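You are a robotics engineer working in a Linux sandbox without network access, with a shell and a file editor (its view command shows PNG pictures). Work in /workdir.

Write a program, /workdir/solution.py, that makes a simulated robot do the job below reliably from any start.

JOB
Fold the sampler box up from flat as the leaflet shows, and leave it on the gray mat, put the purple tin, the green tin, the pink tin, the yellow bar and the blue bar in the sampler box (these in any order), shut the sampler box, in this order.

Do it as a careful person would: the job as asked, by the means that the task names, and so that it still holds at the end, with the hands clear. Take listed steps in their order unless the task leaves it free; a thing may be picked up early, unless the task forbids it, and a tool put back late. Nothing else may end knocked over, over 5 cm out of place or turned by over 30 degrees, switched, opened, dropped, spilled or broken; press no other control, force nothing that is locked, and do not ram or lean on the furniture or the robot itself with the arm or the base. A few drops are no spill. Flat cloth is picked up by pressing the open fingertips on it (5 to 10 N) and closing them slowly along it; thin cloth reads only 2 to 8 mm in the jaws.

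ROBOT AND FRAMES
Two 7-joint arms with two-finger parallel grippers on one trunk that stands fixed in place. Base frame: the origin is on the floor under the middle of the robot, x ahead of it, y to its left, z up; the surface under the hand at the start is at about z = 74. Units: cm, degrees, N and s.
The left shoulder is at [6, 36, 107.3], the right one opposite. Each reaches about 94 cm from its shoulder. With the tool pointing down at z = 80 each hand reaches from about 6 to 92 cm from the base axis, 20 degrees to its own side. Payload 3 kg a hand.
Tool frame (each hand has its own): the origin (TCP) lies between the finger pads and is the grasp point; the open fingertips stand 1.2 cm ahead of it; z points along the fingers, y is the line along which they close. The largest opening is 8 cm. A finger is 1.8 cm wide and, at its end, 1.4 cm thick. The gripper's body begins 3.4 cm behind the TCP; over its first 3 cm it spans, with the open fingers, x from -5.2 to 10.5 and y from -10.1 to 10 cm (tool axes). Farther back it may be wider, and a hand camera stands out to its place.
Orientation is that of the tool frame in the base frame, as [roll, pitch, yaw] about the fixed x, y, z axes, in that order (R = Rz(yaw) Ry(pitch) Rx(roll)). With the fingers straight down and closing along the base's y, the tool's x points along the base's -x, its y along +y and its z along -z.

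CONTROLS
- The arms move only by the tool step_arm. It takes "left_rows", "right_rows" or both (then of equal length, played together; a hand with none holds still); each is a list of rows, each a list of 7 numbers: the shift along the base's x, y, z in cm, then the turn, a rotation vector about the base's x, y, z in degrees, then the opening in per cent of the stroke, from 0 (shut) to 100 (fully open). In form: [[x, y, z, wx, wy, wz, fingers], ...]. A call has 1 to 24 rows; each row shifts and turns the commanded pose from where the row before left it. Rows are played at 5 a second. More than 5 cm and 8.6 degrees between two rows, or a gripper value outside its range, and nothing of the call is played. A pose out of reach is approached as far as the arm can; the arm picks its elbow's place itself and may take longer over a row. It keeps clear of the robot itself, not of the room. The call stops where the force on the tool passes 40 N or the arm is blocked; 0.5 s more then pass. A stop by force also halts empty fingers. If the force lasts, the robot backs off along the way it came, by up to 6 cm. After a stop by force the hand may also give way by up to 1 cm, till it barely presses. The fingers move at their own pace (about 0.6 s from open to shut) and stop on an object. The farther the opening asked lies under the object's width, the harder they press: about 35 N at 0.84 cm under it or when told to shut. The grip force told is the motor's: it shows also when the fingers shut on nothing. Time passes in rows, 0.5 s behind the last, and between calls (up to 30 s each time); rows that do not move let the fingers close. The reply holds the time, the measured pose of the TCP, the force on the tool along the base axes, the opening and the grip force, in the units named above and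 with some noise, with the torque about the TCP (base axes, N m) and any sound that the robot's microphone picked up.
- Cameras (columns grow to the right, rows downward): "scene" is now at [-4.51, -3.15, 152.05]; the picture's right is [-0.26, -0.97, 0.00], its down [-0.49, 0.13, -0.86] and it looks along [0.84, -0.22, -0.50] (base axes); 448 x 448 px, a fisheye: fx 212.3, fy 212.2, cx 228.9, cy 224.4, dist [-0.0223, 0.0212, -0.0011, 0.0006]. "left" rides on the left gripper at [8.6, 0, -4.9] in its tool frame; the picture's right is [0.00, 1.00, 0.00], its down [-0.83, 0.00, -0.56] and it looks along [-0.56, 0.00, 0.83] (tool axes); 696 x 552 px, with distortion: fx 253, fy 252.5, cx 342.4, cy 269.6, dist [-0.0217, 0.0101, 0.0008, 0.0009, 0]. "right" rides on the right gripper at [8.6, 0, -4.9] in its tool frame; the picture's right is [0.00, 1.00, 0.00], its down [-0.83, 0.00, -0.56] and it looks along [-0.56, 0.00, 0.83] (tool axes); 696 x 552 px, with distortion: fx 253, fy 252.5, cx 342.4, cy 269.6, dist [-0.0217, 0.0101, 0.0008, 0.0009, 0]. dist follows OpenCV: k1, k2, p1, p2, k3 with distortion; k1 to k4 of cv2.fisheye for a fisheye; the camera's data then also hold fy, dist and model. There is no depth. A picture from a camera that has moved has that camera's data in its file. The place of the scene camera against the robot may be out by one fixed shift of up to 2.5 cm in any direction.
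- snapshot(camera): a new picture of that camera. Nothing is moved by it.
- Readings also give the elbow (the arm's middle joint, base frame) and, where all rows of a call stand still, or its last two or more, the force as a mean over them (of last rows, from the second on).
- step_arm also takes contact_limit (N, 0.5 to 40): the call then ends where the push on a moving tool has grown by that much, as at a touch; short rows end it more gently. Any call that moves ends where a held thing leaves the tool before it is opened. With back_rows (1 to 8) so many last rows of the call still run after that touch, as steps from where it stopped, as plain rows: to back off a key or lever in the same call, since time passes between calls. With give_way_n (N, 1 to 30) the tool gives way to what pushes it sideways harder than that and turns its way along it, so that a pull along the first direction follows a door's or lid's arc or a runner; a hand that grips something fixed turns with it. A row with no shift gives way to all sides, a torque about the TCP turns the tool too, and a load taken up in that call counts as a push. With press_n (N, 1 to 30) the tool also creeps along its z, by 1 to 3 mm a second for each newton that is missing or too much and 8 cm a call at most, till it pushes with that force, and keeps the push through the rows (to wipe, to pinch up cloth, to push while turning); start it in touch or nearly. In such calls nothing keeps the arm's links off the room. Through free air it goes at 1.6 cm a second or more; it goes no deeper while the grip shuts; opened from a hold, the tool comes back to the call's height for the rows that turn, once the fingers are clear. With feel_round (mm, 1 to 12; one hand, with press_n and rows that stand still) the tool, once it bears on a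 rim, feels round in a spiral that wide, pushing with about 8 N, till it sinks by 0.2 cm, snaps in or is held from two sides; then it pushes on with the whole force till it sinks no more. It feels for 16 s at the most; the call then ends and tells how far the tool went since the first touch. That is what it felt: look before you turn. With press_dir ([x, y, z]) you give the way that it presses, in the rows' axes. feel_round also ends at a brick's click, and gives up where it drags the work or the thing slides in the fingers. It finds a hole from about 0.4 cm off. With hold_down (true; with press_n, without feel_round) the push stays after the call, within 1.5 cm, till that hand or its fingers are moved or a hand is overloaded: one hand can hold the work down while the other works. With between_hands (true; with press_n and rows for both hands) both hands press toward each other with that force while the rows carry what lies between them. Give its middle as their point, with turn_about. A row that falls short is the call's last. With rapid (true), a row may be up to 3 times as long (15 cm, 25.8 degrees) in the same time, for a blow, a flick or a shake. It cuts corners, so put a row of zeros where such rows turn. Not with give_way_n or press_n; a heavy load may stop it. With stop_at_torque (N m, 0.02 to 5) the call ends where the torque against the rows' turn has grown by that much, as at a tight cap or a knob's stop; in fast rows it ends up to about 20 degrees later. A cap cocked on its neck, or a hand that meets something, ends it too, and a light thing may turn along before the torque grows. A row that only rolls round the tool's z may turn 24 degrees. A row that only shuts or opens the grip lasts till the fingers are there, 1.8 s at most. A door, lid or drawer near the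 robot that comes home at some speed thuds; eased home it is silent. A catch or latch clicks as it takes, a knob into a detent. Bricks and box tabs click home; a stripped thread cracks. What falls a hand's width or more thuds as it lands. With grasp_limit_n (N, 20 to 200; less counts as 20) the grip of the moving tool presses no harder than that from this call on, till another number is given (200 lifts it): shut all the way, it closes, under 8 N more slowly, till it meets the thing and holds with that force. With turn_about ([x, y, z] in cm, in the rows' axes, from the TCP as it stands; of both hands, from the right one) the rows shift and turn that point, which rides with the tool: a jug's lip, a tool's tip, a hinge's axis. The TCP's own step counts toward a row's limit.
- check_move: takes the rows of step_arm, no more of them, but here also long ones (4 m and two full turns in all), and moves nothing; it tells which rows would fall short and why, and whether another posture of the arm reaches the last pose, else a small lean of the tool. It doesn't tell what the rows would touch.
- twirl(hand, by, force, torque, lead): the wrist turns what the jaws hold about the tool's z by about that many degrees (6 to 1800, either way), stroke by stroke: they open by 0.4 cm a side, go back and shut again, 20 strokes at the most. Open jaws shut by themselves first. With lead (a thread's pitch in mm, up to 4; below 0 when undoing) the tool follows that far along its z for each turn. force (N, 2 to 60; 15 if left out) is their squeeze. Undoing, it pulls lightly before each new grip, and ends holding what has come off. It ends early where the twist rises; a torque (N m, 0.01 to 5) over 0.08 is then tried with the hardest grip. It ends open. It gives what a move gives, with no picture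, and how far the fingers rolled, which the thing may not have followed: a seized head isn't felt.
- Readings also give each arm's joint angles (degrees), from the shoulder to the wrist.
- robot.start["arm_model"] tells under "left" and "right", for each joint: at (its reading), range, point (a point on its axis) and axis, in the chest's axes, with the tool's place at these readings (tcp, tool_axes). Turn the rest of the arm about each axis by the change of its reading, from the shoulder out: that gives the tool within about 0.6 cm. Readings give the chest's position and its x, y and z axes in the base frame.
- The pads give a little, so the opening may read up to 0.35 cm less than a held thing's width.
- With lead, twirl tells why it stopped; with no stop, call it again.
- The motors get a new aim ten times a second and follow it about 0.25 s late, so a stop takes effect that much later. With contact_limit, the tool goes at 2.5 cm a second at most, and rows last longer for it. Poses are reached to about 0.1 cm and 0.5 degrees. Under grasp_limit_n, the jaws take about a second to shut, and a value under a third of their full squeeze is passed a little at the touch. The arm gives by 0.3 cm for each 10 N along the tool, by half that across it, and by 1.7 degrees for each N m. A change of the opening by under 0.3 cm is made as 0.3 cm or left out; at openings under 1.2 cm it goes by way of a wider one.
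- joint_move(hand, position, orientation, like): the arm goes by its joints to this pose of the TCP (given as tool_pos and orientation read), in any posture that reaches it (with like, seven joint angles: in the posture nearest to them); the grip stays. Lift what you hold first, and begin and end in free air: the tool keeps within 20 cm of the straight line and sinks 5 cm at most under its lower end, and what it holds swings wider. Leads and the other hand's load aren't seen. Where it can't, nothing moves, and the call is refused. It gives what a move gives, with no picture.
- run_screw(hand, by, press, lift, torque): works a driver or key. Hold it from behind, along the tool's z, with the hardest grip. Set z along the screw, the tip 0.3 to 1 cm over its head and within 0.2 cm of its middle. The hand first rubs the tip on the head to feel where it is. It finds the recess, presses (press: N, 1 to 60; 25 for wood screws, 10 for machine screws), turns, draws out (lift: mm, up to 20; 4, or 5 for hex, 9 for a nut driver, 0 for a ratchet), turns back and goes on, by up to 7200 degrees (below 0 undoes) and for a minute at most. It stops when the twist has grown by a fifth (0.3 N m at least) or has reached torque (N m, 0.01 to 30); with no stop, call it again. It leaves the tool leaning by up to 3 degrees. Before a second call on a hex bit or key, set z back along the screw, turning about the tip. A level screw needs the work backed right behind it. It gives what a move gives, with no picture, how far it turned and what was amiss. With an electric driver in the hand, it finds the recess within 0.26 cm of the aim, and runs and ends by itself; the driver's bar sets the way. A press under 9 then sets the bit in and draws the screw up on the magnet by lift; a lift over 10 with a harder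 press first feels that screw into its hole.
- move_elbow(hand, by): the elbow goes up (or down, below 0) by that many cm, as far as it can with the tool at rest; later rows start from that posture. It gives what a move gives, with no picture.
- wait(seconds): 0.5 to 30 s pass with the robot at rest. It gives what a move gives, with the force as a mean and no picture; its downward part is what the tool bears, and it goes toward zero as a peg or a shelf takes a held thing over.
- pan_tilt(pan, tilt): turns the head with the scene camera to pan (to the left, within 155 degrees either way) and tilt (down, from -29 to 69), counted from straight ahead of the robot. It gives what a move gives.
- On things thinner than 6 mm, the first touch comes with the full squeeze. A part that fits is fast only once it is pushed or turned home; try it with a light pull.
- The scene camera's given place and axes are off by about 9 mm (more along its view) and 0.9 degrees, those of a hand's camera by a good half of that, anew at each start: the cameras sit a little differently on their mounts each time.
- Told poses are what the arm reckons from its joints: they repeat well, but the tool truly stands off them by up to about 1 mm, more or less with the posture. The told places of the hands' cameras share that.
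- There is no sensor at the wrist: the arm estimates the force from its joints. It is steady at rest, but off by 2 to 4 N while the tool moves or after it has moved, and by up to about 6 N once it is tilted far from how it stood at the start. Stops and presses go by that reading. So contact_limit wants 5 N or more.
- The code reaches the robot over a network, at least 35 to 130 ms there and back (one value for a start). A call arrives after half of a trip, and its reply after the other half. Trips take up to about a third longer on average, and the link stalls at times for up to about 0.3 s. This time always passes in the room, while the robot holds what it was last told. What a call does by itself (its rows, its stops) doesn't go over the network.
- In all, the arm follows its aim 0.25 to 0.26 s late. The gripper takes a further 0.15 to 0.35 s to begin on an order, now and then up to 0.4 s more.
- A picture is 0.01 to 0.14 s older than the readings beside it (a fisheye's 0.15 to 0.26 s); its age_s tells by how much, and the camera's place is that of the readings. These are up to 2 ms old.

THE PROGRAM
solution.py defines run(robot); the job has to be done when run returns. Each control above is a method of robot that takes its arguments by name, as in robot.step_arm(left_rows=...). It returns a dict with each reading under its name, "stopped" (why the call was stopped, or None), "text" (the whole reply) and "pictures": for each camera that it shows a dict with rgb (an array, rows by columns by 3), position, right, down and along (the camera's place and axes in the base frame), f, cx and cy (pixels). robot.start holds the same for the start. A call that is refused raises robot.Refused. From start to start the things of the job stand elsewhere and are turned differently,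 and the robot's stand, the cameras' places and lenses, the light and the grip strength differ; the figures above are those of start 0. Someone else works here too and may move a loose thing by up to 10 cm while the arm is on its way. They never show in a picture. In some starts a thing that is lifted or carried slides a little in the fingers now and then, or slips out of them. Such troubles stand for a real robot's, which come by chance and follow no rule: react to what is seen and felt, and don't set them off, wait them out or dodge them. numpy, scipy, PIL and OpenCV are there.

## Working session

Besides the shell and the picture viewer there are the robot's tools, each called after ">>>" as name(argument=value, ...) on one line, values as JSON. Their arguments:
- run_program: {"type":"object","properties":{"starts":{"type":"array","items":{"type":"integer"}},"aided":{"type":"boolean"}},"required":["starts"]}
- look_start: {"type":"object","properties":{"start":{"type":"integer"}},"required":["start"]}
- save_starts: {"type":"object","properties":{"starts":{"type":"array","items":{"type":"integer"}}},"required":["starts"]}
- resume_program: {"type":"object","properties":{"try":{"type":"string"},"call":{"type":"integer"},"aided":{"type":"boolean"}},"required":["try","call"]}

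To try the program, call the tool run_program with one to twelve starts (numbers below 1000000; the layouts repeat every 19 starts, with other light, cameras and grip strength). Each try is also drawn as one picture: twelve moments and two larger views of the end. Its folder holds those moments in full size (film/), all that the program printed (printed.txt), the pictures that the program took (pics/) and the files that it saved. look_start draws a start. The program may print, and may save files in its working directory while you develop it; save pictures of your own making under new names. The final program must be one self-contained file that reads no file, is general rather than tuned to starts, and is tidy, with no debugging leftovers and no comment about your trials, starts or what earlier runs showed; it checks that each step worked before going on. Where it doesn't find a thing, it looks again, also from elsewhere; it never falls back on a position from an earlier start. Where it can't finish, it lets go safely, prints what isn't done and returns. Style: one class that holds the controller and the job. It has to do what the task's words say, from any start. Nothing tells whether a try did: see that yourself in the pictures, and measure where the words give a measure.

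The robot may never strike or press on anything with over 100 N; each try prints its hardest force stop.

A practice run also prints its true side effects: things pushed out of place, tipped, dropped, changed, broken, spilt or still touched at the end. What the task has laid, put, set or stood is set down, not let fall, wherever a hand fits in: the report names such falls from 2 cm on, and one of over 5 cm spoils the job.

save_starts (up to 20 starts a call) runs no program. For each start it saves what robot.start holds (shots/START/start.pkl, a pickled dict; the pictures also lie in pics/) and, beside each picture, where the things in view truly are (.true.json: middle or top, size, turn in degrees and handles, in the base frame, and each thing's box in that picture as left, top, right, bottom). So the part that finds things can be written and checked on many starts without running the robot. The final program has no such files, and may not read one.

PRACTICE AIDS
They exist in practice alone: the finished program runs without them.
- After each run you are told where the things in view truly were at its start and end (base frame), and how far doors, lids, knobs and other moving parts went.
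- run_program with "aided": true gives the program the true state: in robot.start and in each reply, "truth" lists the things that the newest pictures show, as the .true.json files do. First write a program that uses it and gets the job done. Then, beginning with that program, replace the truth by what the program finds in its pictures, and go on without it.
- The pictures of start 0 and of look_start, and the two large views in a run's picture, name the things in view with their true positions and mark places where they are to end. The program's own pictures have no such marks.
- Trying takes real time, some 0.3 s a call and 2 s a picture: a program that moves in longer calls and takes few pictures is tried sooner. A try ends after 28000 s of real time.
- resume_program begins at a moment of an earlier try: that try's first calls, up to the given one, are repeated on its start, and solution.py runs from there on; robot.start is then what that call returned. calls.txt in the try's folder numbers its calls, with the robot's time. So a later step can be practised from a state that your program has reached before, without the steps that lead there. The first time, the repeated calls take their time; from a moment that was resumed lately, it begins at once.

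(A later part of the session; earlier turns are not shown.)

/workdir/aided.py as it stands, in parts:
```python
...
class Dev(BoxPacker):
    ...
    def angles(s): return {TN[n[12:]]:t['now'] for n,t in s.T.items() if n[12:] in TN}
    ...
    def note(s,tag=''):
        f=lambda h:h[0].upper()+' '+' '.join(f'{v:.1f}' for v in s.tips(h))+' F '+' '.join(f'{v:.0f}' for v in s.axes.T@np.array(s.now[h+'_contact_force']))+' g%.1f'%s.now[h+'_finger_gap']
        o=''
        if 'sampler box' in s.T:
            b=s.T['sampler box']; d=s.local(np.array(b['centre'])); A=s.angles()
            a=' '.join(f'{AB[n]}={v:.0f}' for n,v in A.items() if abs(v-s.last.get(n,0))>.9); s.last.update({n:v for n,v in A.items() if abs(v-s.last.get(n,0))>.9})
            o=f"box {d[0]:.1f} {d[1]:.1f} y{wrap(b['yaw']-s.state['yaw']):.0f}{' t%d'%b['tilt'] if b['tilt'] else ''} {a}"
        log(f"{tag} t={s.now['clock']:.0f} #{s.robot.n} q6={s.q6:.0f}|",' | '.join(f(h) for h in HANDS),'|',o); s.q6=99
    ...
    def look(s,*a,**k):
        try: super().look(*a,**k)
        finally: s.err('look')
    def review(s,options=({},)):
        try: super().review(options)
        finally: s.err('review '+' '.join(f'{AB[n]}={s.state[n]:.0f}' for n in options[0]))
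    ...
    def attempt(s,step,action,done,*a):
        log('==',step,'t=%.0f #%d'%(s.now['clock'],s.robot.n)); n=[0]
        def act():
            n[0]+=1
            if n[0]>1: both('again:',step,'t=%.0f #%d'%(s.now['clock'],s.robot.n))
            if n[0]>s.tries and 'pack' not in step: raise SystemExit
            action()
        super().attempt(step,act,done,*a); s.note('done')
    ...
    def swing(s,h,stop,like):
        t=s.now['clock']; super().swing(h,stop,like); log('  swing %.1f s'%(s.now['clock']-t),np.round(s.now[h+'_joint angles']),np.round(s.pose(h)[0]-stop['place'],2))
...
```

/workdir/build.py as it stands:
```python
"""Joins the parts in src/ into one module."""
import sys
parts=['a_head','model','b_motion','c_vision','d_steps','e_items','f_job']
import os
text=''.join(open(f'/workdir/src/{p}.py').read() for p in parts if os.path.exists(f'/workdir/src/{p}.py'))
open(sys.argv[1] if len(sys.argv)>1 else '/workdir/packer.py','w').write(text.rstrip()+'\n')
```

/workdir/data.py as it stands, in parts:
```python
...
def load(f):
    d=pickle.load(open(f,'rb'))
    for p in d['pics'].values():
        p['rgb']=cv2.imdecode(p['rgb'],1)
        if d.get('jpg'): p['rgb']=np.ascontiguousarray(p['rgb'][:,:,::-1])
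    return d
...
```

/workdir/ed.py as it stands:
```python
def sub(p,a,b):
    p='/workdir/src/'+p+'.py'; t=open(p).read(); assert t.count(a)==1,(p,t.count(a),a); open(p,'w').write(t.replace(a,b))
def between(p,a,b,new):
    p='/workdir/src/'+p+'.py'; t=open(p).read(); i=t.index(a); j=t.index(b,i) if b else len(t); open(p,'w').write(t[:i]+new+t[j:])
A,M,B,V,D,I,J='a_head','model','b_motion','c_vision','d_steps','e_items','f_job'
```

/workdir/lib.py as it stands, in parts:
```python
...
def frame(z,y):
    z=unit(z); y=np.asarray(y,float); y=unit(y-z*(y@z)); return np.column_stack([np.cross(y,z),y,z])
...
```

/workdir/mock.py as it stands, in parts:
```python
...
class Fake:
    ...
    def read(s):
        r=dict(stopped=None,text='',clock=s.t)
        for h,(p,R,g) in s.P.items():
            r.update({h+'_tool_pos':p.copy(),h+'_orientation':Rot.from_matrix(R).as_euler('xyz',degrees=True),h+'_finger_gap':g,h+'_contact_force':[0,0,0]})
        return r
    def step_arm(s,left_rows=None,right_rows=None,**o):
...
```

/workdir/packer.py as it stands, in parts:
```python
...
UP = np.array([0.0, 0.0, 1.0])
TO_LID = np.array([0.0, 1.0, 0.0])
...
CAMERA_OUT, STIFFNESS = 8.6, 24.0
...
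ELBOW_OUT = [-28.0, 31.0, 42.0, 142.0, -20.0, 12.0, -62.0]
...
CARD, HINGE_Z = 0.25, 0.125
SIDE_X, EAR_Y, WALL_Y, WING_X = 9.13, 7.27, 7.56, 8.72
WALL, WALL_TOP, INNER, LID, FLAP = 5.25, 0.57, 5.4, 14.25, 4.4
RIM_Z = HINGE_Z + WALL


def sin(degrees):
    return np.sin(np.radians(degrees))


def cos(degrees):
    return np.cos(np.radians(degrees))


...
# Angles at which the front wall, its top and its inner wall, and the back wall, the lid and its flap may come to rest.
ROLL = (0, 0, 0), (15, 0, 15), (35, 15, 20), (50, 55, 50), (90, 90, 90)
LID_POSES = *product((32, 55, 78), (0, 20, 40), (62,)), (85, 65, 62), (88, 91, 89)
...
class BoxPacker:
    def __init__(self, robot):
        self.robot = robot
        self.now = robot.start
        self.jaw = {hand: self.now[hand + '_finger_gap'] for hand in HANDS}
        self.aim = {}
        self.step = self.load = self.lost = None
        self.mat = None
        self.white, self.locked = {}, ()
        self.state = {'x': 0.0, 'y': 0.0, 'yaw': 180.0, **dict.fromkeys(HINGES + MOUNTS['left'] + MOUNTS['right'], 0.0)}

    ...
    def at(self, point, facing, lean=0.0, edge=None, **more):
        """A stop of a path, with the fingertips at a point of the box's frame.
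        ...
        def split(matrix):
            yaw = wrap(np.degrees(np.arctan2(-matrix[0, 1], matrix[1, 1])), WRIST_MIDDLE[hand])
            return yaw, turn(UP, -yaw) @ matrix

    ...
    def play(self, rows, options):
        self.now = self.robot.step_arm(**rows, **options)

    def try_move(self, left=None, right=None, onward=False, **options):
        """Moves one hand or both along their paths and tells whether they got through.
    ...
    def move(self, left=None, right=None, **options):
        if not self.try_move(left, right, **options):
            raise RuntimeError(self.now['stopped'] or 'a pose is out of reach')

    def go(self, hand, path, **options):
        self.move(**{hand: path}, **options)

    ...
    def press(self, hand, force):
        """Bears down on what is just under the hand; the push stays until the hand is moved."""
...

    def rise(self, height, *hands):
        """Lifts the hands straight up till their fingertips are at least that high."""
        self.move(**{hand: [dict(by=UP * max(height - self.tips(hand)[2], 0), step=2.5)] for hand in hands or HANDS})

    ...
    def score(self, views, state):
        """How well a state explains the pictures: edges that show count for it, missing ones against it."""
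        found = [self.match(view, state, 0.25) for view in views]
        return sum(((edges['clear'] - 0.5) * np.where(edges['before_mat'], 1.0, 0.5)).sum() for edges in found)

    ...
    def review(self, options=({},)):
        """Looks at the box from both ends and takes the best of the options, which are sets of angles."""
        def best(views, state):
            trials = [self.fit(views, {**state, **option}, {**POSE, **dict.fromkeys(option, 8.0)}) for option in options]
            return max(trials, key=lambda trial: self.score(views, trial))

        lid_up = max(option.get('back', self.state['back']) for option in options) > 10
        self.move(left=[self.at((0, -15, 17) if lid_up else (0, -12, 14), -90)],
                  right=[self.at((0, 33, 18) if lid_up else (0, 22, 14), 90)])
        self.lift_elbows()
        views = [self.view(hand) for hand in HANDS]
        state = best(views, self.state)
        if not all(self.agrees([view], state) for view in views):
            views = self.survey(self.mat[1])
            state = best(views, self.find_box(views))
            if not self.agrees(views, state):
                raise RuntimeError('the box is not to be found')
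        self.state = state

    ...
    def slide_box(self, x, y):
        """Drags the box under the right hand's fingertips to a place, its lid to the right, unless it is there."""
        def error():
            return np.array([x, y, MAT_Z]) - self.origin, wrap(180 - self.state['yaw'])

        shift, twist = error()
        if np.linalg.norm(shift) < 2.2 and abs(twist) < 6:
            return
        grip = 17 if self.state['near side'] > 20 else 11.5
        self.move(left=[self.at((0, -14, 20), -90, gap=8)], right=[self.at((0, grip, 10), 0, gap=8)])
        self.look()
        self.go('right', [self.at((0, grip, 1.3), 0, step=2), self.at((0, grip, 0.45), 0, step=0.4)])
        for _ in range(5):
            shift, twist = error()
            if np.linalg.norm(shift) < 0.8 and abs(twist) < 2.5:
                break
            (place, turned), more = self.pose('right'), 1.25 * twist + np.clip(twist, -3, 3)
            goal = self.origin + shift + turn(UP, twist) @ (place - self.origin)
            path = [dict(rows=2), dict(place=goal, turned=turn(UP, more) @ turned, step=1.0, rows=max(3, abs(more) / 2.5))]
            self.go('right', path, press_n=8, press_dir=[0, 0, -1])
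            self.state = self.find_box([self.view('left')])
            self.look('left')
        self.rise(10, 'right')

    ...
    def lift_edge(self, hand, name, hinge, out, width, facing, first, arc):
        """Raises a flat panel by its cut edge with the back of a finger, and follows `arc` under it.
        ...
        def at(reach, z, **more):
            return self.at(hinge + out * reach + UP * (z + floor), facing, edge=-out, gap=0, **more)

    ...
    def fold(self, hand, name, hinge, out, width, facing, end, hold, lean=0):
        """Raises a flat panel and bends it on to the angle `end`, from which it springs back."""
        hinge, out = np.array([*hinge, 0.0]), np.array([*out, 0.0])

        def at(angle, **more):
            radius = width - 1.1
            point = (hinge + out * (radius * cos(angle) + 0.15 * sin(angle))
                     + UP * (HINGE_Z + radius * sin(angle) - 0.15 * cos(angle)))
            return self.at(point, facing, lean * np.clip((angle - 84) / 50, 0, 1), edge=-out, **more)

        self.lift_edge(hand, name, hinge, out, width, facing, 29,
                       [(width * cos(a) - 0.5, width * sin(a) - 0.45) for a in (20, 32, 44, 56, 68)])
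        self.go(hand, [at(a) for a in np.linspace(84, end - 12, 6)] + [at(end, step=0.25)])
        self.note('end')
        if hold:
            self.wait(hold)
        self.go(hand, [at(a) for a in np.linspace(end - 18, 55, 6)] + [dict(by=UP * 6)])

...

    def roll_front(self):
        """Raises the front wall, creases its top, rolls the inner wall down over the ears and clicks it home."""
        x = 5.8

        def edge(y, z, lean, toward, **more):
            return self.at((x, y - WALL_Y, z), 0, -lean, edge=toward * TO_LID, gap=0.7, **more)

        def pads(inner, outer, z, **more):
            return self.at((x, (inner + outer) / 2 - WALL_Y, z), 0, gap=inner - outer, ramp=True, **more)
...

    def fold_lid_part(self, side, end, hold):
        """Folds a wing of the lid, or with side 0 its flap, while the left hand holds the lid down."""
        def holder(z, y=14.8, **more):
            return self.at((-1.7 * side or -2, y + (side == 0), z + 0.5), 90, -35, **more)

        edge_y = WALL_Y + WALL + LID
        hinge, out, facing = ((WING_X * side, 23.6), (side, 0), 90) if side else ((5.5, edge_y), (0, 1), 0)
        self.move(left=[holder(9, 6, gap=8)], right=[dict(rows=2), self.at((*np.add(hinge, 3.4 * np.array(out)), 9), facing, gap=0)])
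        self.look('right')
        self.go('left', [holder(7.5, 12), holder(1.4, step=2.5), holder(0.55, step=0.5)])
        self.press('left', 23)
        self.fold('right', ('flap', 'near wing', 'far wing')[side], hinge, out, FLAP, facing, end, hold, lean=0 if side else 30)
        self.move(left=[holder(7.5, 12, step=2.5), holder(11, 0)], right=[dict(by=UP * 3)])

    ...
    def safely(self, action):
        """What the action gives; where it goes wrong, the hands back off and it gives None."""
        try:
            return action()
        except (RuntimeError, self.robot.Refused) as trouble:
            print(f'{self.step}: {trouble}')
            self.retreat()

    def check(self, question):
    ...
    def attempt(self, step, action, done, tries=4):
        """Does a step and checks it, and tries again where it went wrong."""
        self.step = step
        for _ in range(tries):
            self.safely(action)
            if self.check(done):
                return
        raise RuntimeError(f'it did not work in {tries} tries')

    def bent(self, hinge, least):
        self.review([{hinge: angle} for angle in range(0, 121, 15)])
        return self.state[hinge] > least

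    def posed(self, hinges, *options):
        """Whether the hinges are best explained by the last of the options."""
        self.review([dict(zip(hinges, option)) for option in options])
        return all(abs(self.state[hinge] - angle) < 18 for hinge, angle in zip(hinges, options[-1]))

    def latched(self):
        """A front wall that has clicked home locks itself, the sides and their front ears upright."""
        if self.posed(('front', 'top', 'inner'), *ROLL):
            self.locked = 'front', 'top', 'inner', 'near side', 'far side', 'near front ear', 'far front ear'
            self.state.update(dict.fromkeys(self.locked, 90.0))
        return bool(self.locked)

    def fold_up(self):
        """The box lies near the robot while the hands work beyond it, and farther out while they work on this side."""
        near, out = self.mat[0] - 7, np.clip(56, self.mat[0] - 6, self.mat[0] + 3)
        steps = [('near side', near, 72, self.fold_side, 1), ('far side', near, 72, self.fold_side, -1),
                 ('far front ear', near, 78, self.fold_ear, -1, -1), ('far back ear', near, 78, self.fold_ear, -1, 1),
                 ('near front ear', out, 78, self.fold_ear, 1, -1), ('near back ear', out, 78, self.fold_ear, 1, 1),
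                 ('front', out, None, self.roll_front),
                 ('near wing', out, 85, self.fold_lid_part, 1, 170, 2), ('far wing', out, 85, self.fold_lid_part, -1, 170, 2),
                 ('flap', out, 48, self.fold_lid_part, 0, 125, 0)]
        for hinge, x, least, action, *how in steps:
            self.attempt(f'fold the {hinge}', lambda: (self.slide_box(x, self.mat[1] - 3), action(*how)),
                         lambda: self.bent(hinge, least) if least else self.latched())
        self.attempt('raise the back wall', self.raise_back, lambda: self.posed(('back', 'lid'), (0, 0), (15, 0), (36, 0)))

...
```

```bash
cd /workdir && python3 - <<'E'
from ed import *
sub(B,"self.step = self.load = self.lost = None","self.step = self.trouble = self.load = self.lost = None")
sub(B,"self.white, self.locked = {}, ()","self.white, self.locked, self.clicked = {}, (), False")
sub(B,"        self.now = self.robot.step_arm(**rows, **options)\n","        self.now = self.robot.step_arm(**rows, **options)\n        self.clicked |= 'click' in self.now['text']\n")
sub(B,"    def rise(self,","""    def brace(self, hand, way):
        \"\"\"A hand that bears down also pushes sideways; this turns that push along a way of the box's frame.\"\"\"
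        way = self.axes @ way
        self.go(hand, [dict(by=way * np.clip((6 + way @ self.now[hand + '_contact_force']) / STIFFNESS, 0, 0.6), step=0.2)], onward=True)

    def rise(self,""")
sub(V,'''takes the best of the options, which are sets of angles."""''','''takes the best of the options, which are sets of angles.

        After a step that met no trouble, a near tie goes to the last option.
        """''')
sub(V,"return max(trials, key=lambda trial: self.score(views, trial))","return max(trials, key=lambda trial: self.score(views, trial) + 6 * (trial is trials[-1] and not self.trouble))")
sub(D,"self.go('right', path, press_n=8,","self.try_move(right=path, press_n=8,")
sub(D,"        self.lift_edge(hand, name, hinge, out, width, facing, 29,","        self.brace('left' if hand == 'right' else 'right', out)\n        self.lift_edge(hand, name, hinge, out, width, facing, 29,")
between(D,"    def roll_front(","    def fold_lid_part(",'''    def front_edge(self, y, z, lean, toward, gap=0.7, **more):
        """The left fingers' edge toward the lid (1) or away from it (-1), at a place counted from the front wall's hinge."""
        return self.at((ROLL_X, y - WALL_Y, z), 0, -lean, edge=toward * TO_LID, gap=gap, **more)

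    def front_pads(self, inner, outer, z, lean=0, **more):
        """The left pads at two places counted from the front wall's hinge; the lean turns them about the outer one."""
        half = (inner - outer) / 2
        return self.at((ROLL_X, outer + half * cos(lean) - WALL_Y, z + half * sin(lean)), 0, -lean, gap=2 * half, ramp=True, **more)

    def hold_lid(self):
        self.go('right', [self.at((0, 16, 1.3), 90, 15, step=2), self.at((0, 16, 0.7), 90, 15, step=0.4)])
        self.press('right', 15)

    def roll_front(self):
        if self.state['top'] < 35:
            self.crease_front()
        else:
            self.catch_front()
        self.latch_front()

    def crease_front(self):
        """Raises the front wall while the right hand keeps the sides upright, creases its top and gets astride of it."""
        edge, pads, knee = self.front_edge, self.front_pads, WALL + WALL_TOP / 2
        self.swing('right', self.at((0, 6.8, 12), 90, 12), ELBOW_OUT)
        self.move(left=[self.at((ROLL_X, -18, 10), 0, gap=0)], right=[self.at((0, 6.8, 10), 90, 12, gap=0)])
        self.look()
        self.go('right', [self.at((0, 6.8, 2.4), 90, 12, step=2), self.at((0, 6.8, 1.5), 90, 12, step=0.4)])
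        self.press('right', 20)
        self.lift_edge('left', 'front', np.array([ROLL_X, -WALL_Y - knee, 0]), -TO_LID, INNER + WALL_TOP / 2, 0, 48,
                       [(10.55 * cos(a) - knee, 10.55 * sin(a) - 0.85) for a in (15, 30, 45, 60)])
        self.look('left', front=42, top=17, inner=19)
        self.go('left', [edge(-2.5, 9.05, 10, 1, step=0.7), edge(0.5, 9.25, 22, 1, step=0.7), edge(2.6, 8.95, 35, 1, step=0.7)])
        self.note('up')
        self.go('left', [edge(0.6, 6.7, 35, -1, step=0.25), edge(0.8, 5.8, 35, -1, step=0.25)])
        self.note('on')
        self.go('right', [dict(by=UP * 1.5, step=0.5), self.at((0, 16, 5), 90, 15, gap=8, step=2)])
        self.go('left', [edge(0.85, 5.2, 35, -1, step=0.2), edge(0.85, 4.6, 35, -1, step=0.2)], onward=True)
        self.note('creased')
        self.hold_lid()
        self.go('left', [edge(0.9, 6.2, 35, -1, step=0.3), pads(3.6, 2.9, 6.4, step=0.5), pads(3.9, -3.7, 6.3, rows=6)], onward=True)
        self.note('astride')
        self.go('left', [pads(3.9, -3.5, 5.0, step=0.4), pads(3.8, -2.4, 3.9, step=0.4)], onward=True, contact_limit=22)

    def catch_front(self):
        """Gets astride of a front wall that has sprung back: one finger sets it upright, the other comes down on the inner wall."""
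        pads = self.front_pads
        self.move(left=[pads(1.5, -6.5, 10, 35)], right=[self.at((0, 16, 10), 90, 15, gap=8)])
        self.look()
        self.hold_lid()
        arc = [pads(7.85 - r * cos(a), -0.15 - r * cos(a), r * sin(a), 35, step=0.6) for a, r in ((33, 4.5), (50, 4.4), (65, 4.3), (78, 4.3))]
        self.go('left', [pads(1.5, -6.5, 5, 35, step=2), pads(2.5, -5.5, 2.5, 35, step=1)] + arc)
        self.note('caught')
        self.go('left', [pads(4.3, -1, 4.3, 35, rows=4), pads(3.7, -1, 3.9, rows=12)], contact_limit=22)
        self.note('over')

    def latch_front(self):
        """Rolls the inner wall down over the ears, pinches its tabs over their slots, and pushes them home with the palm."""
        pads = self.front_pads
        self.go('left', [pads(*stop, step=0.4) for stop in ((3.3, -1.1, 2.9), (2.8, -0.5, 1.9), (2.5, -0.3, 1.2))],
                onward=True, contact_limit=22, grasp_limit_n=200)
        self.note('in')
        self.go('right', [dict(by=UP * 3, step=0.6)], onward=True)
        self.clicked = False
        for z in (1.2, 1.5, 1.8):
            self.go('left', [pads(2.5, -0.3, z, step=0.3), pads(1.1, -0.15, z, rows=5), dict(rows=4)], onward=True, grasp_limit_n=200)
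            self.note('pads')
            self.go('left', [pads(1.1, -0.15, 0.85, step=0.2)], onward=True)
            self.go('left', [dict(gap=0, rows=6)], grasp_limit_n=20)
            self.note('shut')
            for _ in range(10):
                if self.clicked or self.now['left_finger_gap'] > 1.1 or self.now['left_contact_force'][2] > 34:
                    break
                self.go('left', [dict(by=-UP * 0.2, rows=2)], onward=True)
            self.note('down')
            self.go('left', [pads(0.6, 0, 1.0, step=0.4), pads(1.6, -0.9, 1.0, rows=5)], onward=True)
            if self.clicked:
                self.press('left', 27)
                self.note('seat')
                return self.rise(10)
        raise RuntimeError('the front wall did not click home')

''')
sub(A,"RIM_Z = HINGE_Z + WALL\n","RIM_Z = HINGE_Z + WALL\n\n# Where along the front wall the left hand works it, and the angles to which the folds spring back.\nROLL_X = 5.8\nREST = {'side': 80, 'ear': 97, 'wing': 95, 'flap': 61}\n")
sub(J,"            print(f'{self.step}: {trouble}')\n","            print(f'{self.step}: {trouble}')\n            self.trouble = True\n")
sub(J,"            self.safely(action)\n            if","            self.trouble = False\n            self.safely(action)\n            if")
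between(J,"    def bent(","    def posed(",'''    def bent(self, hinge):
        rest = REST[hinge.split()[-1]]
        self.review([{hinge: angle} for angle in np.linspace(0, rest, 5)])
        return self.state[hinge] > 0.84 * rest

''')
sub(J,"if self.posed(('front', 'top', 'inner'), *ROLL):","self.posed(('front', 'top', 'inner'), *ROLL)\n        if self.clicked and self.state['front'] > 78 and self.state['top'] + self.state['inner'] > 155:")
between(J,"        near, out = self.mat","        self.attempt('raise the back",'''        near, out = self.mat[0] - 7, np.clip(58.5, self.mat[0] - 6, self.mat[0] + 3)
        steps = [('near side', near, self.fold_side, 1), ('far side', near, self.fold_side, -1),
                 ('far front ear', near, self.fold_ear, -1, -1), ('far back ear', near, self.fold_ear, -1, 1),
                 ('near front ear', out, self.fold_ear, 1, -1), ('near back ear', out, self.fold_ear, 1, 1),
                 ('front', out, self.roll_front),
                 ('near wing', out, self.fold_lid_part, 1, 170, 2), ('far wing', out, self.fold_lid_part, -1, 170, 2),
                 ('flap', out, self.fold_lid_part, 0, 125, 0)]
        for hinge, x, action, *how in steps:
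            self.attempt(f'fold the {hinge}', lambda: (self.slide_box(x, self.mat[1] - 3), action(*how)),
                         lambda: self.latched() if hinge == 'front' else self.bent(hinge))
''')
sub(A if False else M,"ROLL = (0, 0, 0), (15, 0, 15), (35, 15, 20), (50, 55, 50), (90, 90, 90)","ROLL = (0, 0, 0), (15, 0, 15), (35, 15, 20), (35, 55, 20), (35, 55, 52), (52, 55, 52), (90, 85, 93)")
E
python3 build.py
python3 - <<'E'
t=open('/workdir/aided.py').read()
t+='''    def restore(s,run,n):
        d=pickle.load(open(f'/workdir/runs/{run}/look_{n:03d}.pkl','rb')); s.state,s.mat,s.white=dict(d['state']),d['mat'],d['white']; s.T={**d['T'],**s.T}
'''
open('/workdir/aided.py','w').write(t)
E
cp solution.py sol_full.py
cat > solution.py <<'E'
import sys
sys.path.insert(0,'/workdir')
from aided import *
def run(robot):
    s=Dev(robot); s.tries=2; s.restore('057_start50',80); s.trouble=True
    try:
        s.latched()
        s.attempt('fold the front', lambda: (s.slide_box(61, s.mat[1] - 3), s.roll_front()), s.latched)
    except SystemExit: print('aborted')
E
tail -4 runs/057_start50/calls.txt; ls runs/057_start50/look* | tail -2; grep -n "again: fold the front" runs/057_start50/trace.txt
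```

```text
254 408.8 s step_arm
255 411.8 s step_arm
256 411.9 s snapshot
257 411.9 s snapshot
runs/057_start50/look_080.pkl
runs/057_start50/look_081.pkl
83:>> again: fold the front t=320 #203
98:>> again: fold the front t=366 #230
111:>> again: fold the front t=412 #257
```

>>> resume_program(try="057_start50", call=257, aided=true)

```text
start 50: the program ran to its end; ended at 491 s after 56 calls; force stops 0; side effects: none; picture: runs/058_start50/film.png
truly, at the start (base frame, cm): sampler box middle [63.9, -7.5, 74.2], turned 154.0 degrees; gray mat top [67.1, -1.0, 74.0], turned -90.0 degrees; purple tin middle [62.6, 33.2, 75.9], turned 136.0 degrees; sampler box inside top [63.8, -7.6, 74.3], turned 154.0 degrees; green tin middle [68.8, 39.7, 75.9], turned 136.0 degrees; pink tin middle [75.1, 46.2, 75.9], turned 136.0 degrees; yellow bar middle [70.9, 30.8, 75.9], turned 136.0 degrees; blue bar middle [77.8, 38.0, 75.9], turned 136.0 degrees; sampler box left side middle [74.4, -12.7, 74.2], turned to -0.0 degrees (shut 90.0, open 0.0); sampler box left back ear middle [69.9, -21.8, 74.2], turned to 0.0 degrees (shut 90.0, open 0.0); sampler box back wall middle [59.4, -16.7, 74.2], turned to -0.0 degrees (shut 90.0, open 0.0); sampler box left front ear middle [78.9, -3.5, 74.2], turned to -0.0 degrees (shut 90.0, open 0.0); sampler box front wall middle [68.3, 1.7, 74.2], turned to -0.0 degrees (shut 90.0, open 0.0); sampler box wall top middle [69.6, 4.3, 74.2], turned to -0.0 degrees (shut 90.0, open 0.0); sampler box lid middle [55.1, -25.4, 74.2], turned to -0.0 degrees (shut 90.0, open 0.0); sampler box left lid wing middle [64.6, -30.5, 74.2], turned to 0.0 degrees (shut 90.0, open 0.0)
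truly, at the end (base frame, cm): sampler box middle [61.3, -5.5, 74.2], turned -180.0 degrees; gray mat top [67.1, -1.0, 74.0], turned -90.0 degrees; purple tin middle [62.6, 33.2, 75.9], turned 136.0 degrees; sampler box inside top [61.3, -5.7, 74.3], turned -180.0 degrees; green tin middle [68.8, 39.7, 75.9], turned 136.0 degrees; pink tin middle [75.1, 46.2, 75.9], turned 136.0 degrees; yellow bar middle [70.9, 30.8, 75.9], turned 136.0 degrees; blue bar middle [77.8, 38.0, 75.9], turned 136.0 degrees; sampler box wall top middle [61.2, 1.8, 79.4], turned to 88.6 degrees (shut 90.0, open 0.0); sampler box front wall middle [61.2, 2.0, 76.8], turned to 89.5 degrees (shut 90.0, open 0.0); sampler box inner wall middle [61.2, 1.4, 76.8], turned to 90.6 degrees (shut 90.0, open 0.0); sampler box left front ear middle [67.5, 1.8, 76.8], turned to 89.6 degrees (shut 90.0, open 0.0); sampler box right front ear middle [55.0, 1.7, 76.8], turned to 89.6 degrees (shut 90.0, open 0.0); sampler box lid middle [61.3, -25.5, 74.2], turned to 0.0 degrees (shut 90.0, open 0.0); sampler box lid flap middle [61.3, -34.8, 74.2], turned to 0.0 degrees (shut 90.0, open 0.0); sampler box right lid wing middle [50.6, -25.9, 74.2], turned to 0.1 degrees (shut 90.0, open 0.0)
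truly, parts that move: sampler box left side turns from 90 (shut) to 0 (open) degrees: -0 at the start, -0 to 140.7 on the way, 87.1 at the end; sampler box left back ear turns from 90 (shut) to 0 (open) degrees: 0 at the start, -9.8 to 172 on the way, 93.6 at the end; sampler box back wall turns from 90 (shut) to 0 (open) degrees: -0 at the start, -0.3 to 1.6 on the way, -0 at the end; sampler box left front ear turns from 90 (shut) to 0 (open) degrees: -0 at the start, -9.8 to 172 on the way, 89.6 at the end; sampler box front wall turns from 90 (shut) to 0 (open) degrees: -0 at the start, -0 to 90.5 on the way, 89.5 at the end; sampler box wall top turns from 90 (shut) to 0 (open) degrees: -0 at the start, -0.1 to 98.5 on the way, 88.6 at the end; sampler box lid turns from 90 (shut) to 0 (open) degrees: -0 at the start, -0.1 to 0.2 on the way, 0 at the end; sampler box left lid wing turns from 90 (shut) to 0 (open) degrees: 0 at the start, 0 to 0.1 on the way, 0.1 at the end
fold the front: stopped in row 5 (left hand): the force on the tool changed by as much as was asked; the commanded pose now lies on the row's line, as far along as the tool got
again: fold the front t=450 #29
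```

```bash
cd /workdir && cut -c1-175 runs/058_start50/trace.txt
```

```text
  review FW=33 WT=51 IW=60 L2 53:0.99 219:0.95 at 61.5 -7.7 177.9 err -0.05 -0.01 -0.2 nFE 78:88 IW 53:60
== fold the front t=413 #3
  look L4 330:0.95 at 61.5 -7.7 177.9 err -0.02 -0.03 -0.2 nFE 78:88
  look L6 128:0.93 at 61.2 -5.5 179.8 err 0.05 -0.02 -0.1 nFE 78:88
  look L8 130:0.94 at 61.1 -4.5 180.1 err -0.01 -0.01 0.1 nFE 78:89
  look L10 328:0.94 at 61.1 -4.5 179.8 err 0.12 0.02 -0.5 nFE 78:87 IW 53:61
caught t=435 #21 q6=23| L 5.7 -5.3 6.5 F 2 -4 -1 g8.0 | R -0.0 16.1 0.5 F 7 2 16 g8.0 | box 0.0 0.0 y0 t2 fS=87 fBE=94 BW=2 fFE=94 FW=73 WT=49 nFE=96 IW=51 nBE=94 nS=81
over t=439 #22 q6=23| L 5.8 -6.0 4.4 F 2 -3 10 g4.8 | R -0.0 16.0 0.5 F 6 1 16 g8.0 | box 0.0 0.0 y0 BW=-0 FW=81 WT=42 nFE=102 IW=76 nS=92
  STOP t=441 #23 stopped in row 5 (left hand): the force on the tool changed by as much as was asked; the commanded pose now lies on the row's line, as far along as th
  at stop t=441 #23 q6=23| L 5.6 -5.9 4.2 F 0 -5 6 g4.1 | R -0.1 16.1 0.5 F 2 2 5 g8.0 | box -0.1 0.0 y0 FW=86 WT=12 IW=108
>> fold the front: stopped in row 5 (left hand): the force on the tool changed by as much as was asked; the commanded pose now lies on the row's line, as far along as the tool
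  elbows [[ 24.  25. 132.]
 [ 24. -42. 134.]] -> [ 24.  25. 132.  23. -36. 135.] None clock: 449.8 left_tool_pos: [61.26, 7.42, 89.29] left_orientation: [-179.7, 0.0, 90.2] left_contact_force: [-0.6, -0
  review FW=47 WT=43 IW=55 L12 48:1.00 198:0.94 at 61.1 -5.4 179.9 err -0.05 0.05 -0.1 
>> again: fold the front t=450 #29
  look L14 302:0.93 at 61.3 -5.5 179.8 err 0.06 0.03 -0.4 
caught t=462 #36 q6=20| L 5.8 -5.4 6.5 F -1 -4 -0 g8.0 | R -0.1 16.0 0.5 F 4 -1 14 g8.0 | box 0.1 0.0 y0 t1 fFE=87 FW=74 WT=36 nFE=88 IW=60 nS=82
over t=465 #37 q6=20| L 5.8 -6.2 4.1 F 1 -4 7 g4.7 | R -0.1 16.0 0.5 F 4 -1 14 g8.0 | box 0.1 0.0 y0 FW=80 WT=38 nFE=89 IW=86 nS=90
in t=468 #38 q6=20| L 5.9 -6.4 1.3 F -1 0 0 g2.8 | R -0.1 15.9 0.5 F 4 -1 14 g8.0 | box 0.1 0.0 y0 FW=88 WT=61 IW=96
pads t=472 #40 q6=22| L 5.8 -7.0 1.3 F -1 -0 1 g1.1 | R -0.0 15.9 2.8 F 1 2 -3 g8.0 | box 0.1 0.1 y0 FW=90 WT=69 IW=107 nS=88
shut t=476 #42 q6=22| L 5.7 -7.0 1.1 F 1 -1 4 g0.8 | R 0.0 15.9 2.8 F 1 1 -3 g8.0 | box -0.0 0.2 y0 WT=73
  SOUND t=482 heard: click, click
down t=482 #49 q6=22| L 5.7 -6.9 1.0 F 10 -7 32 g0.8 | R 0.0 15.9 2.8 F 1 2 -3 g8.0 | box -0.0 0.3 y0 WT=84 IW=97
seat t=487 #52 q6=22| L 5.8 -7.0 0.9 F 7 -4 26 g2.5 | R 0.0 15.9 2.8 F 1 2 -3 g8.0 | box -0.0 0.0 y0 FW=90 WT=88 nFE=91 IW=91
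  review FW=89 WT=74 IW=100 L16 73:0.90 191:0.88 at 61.2 -5.6 180.1 err -0.15 -0.05 0.1 WT 89:74 IW 91:100 nS 89:80
done t=491 #56 q6=30| L -0.2 -12.1 14.0 F 0 -1 0 g2.5 | R 0.0 21.9 14.0 F 1 -0 -1 g8.0 | box -0.1 -0.1 y-0 fFE=90 FW=90 nFE=90
```

```bash
cd /workdir && cp sol_full.py solution.py
```

```text
(no output)
```

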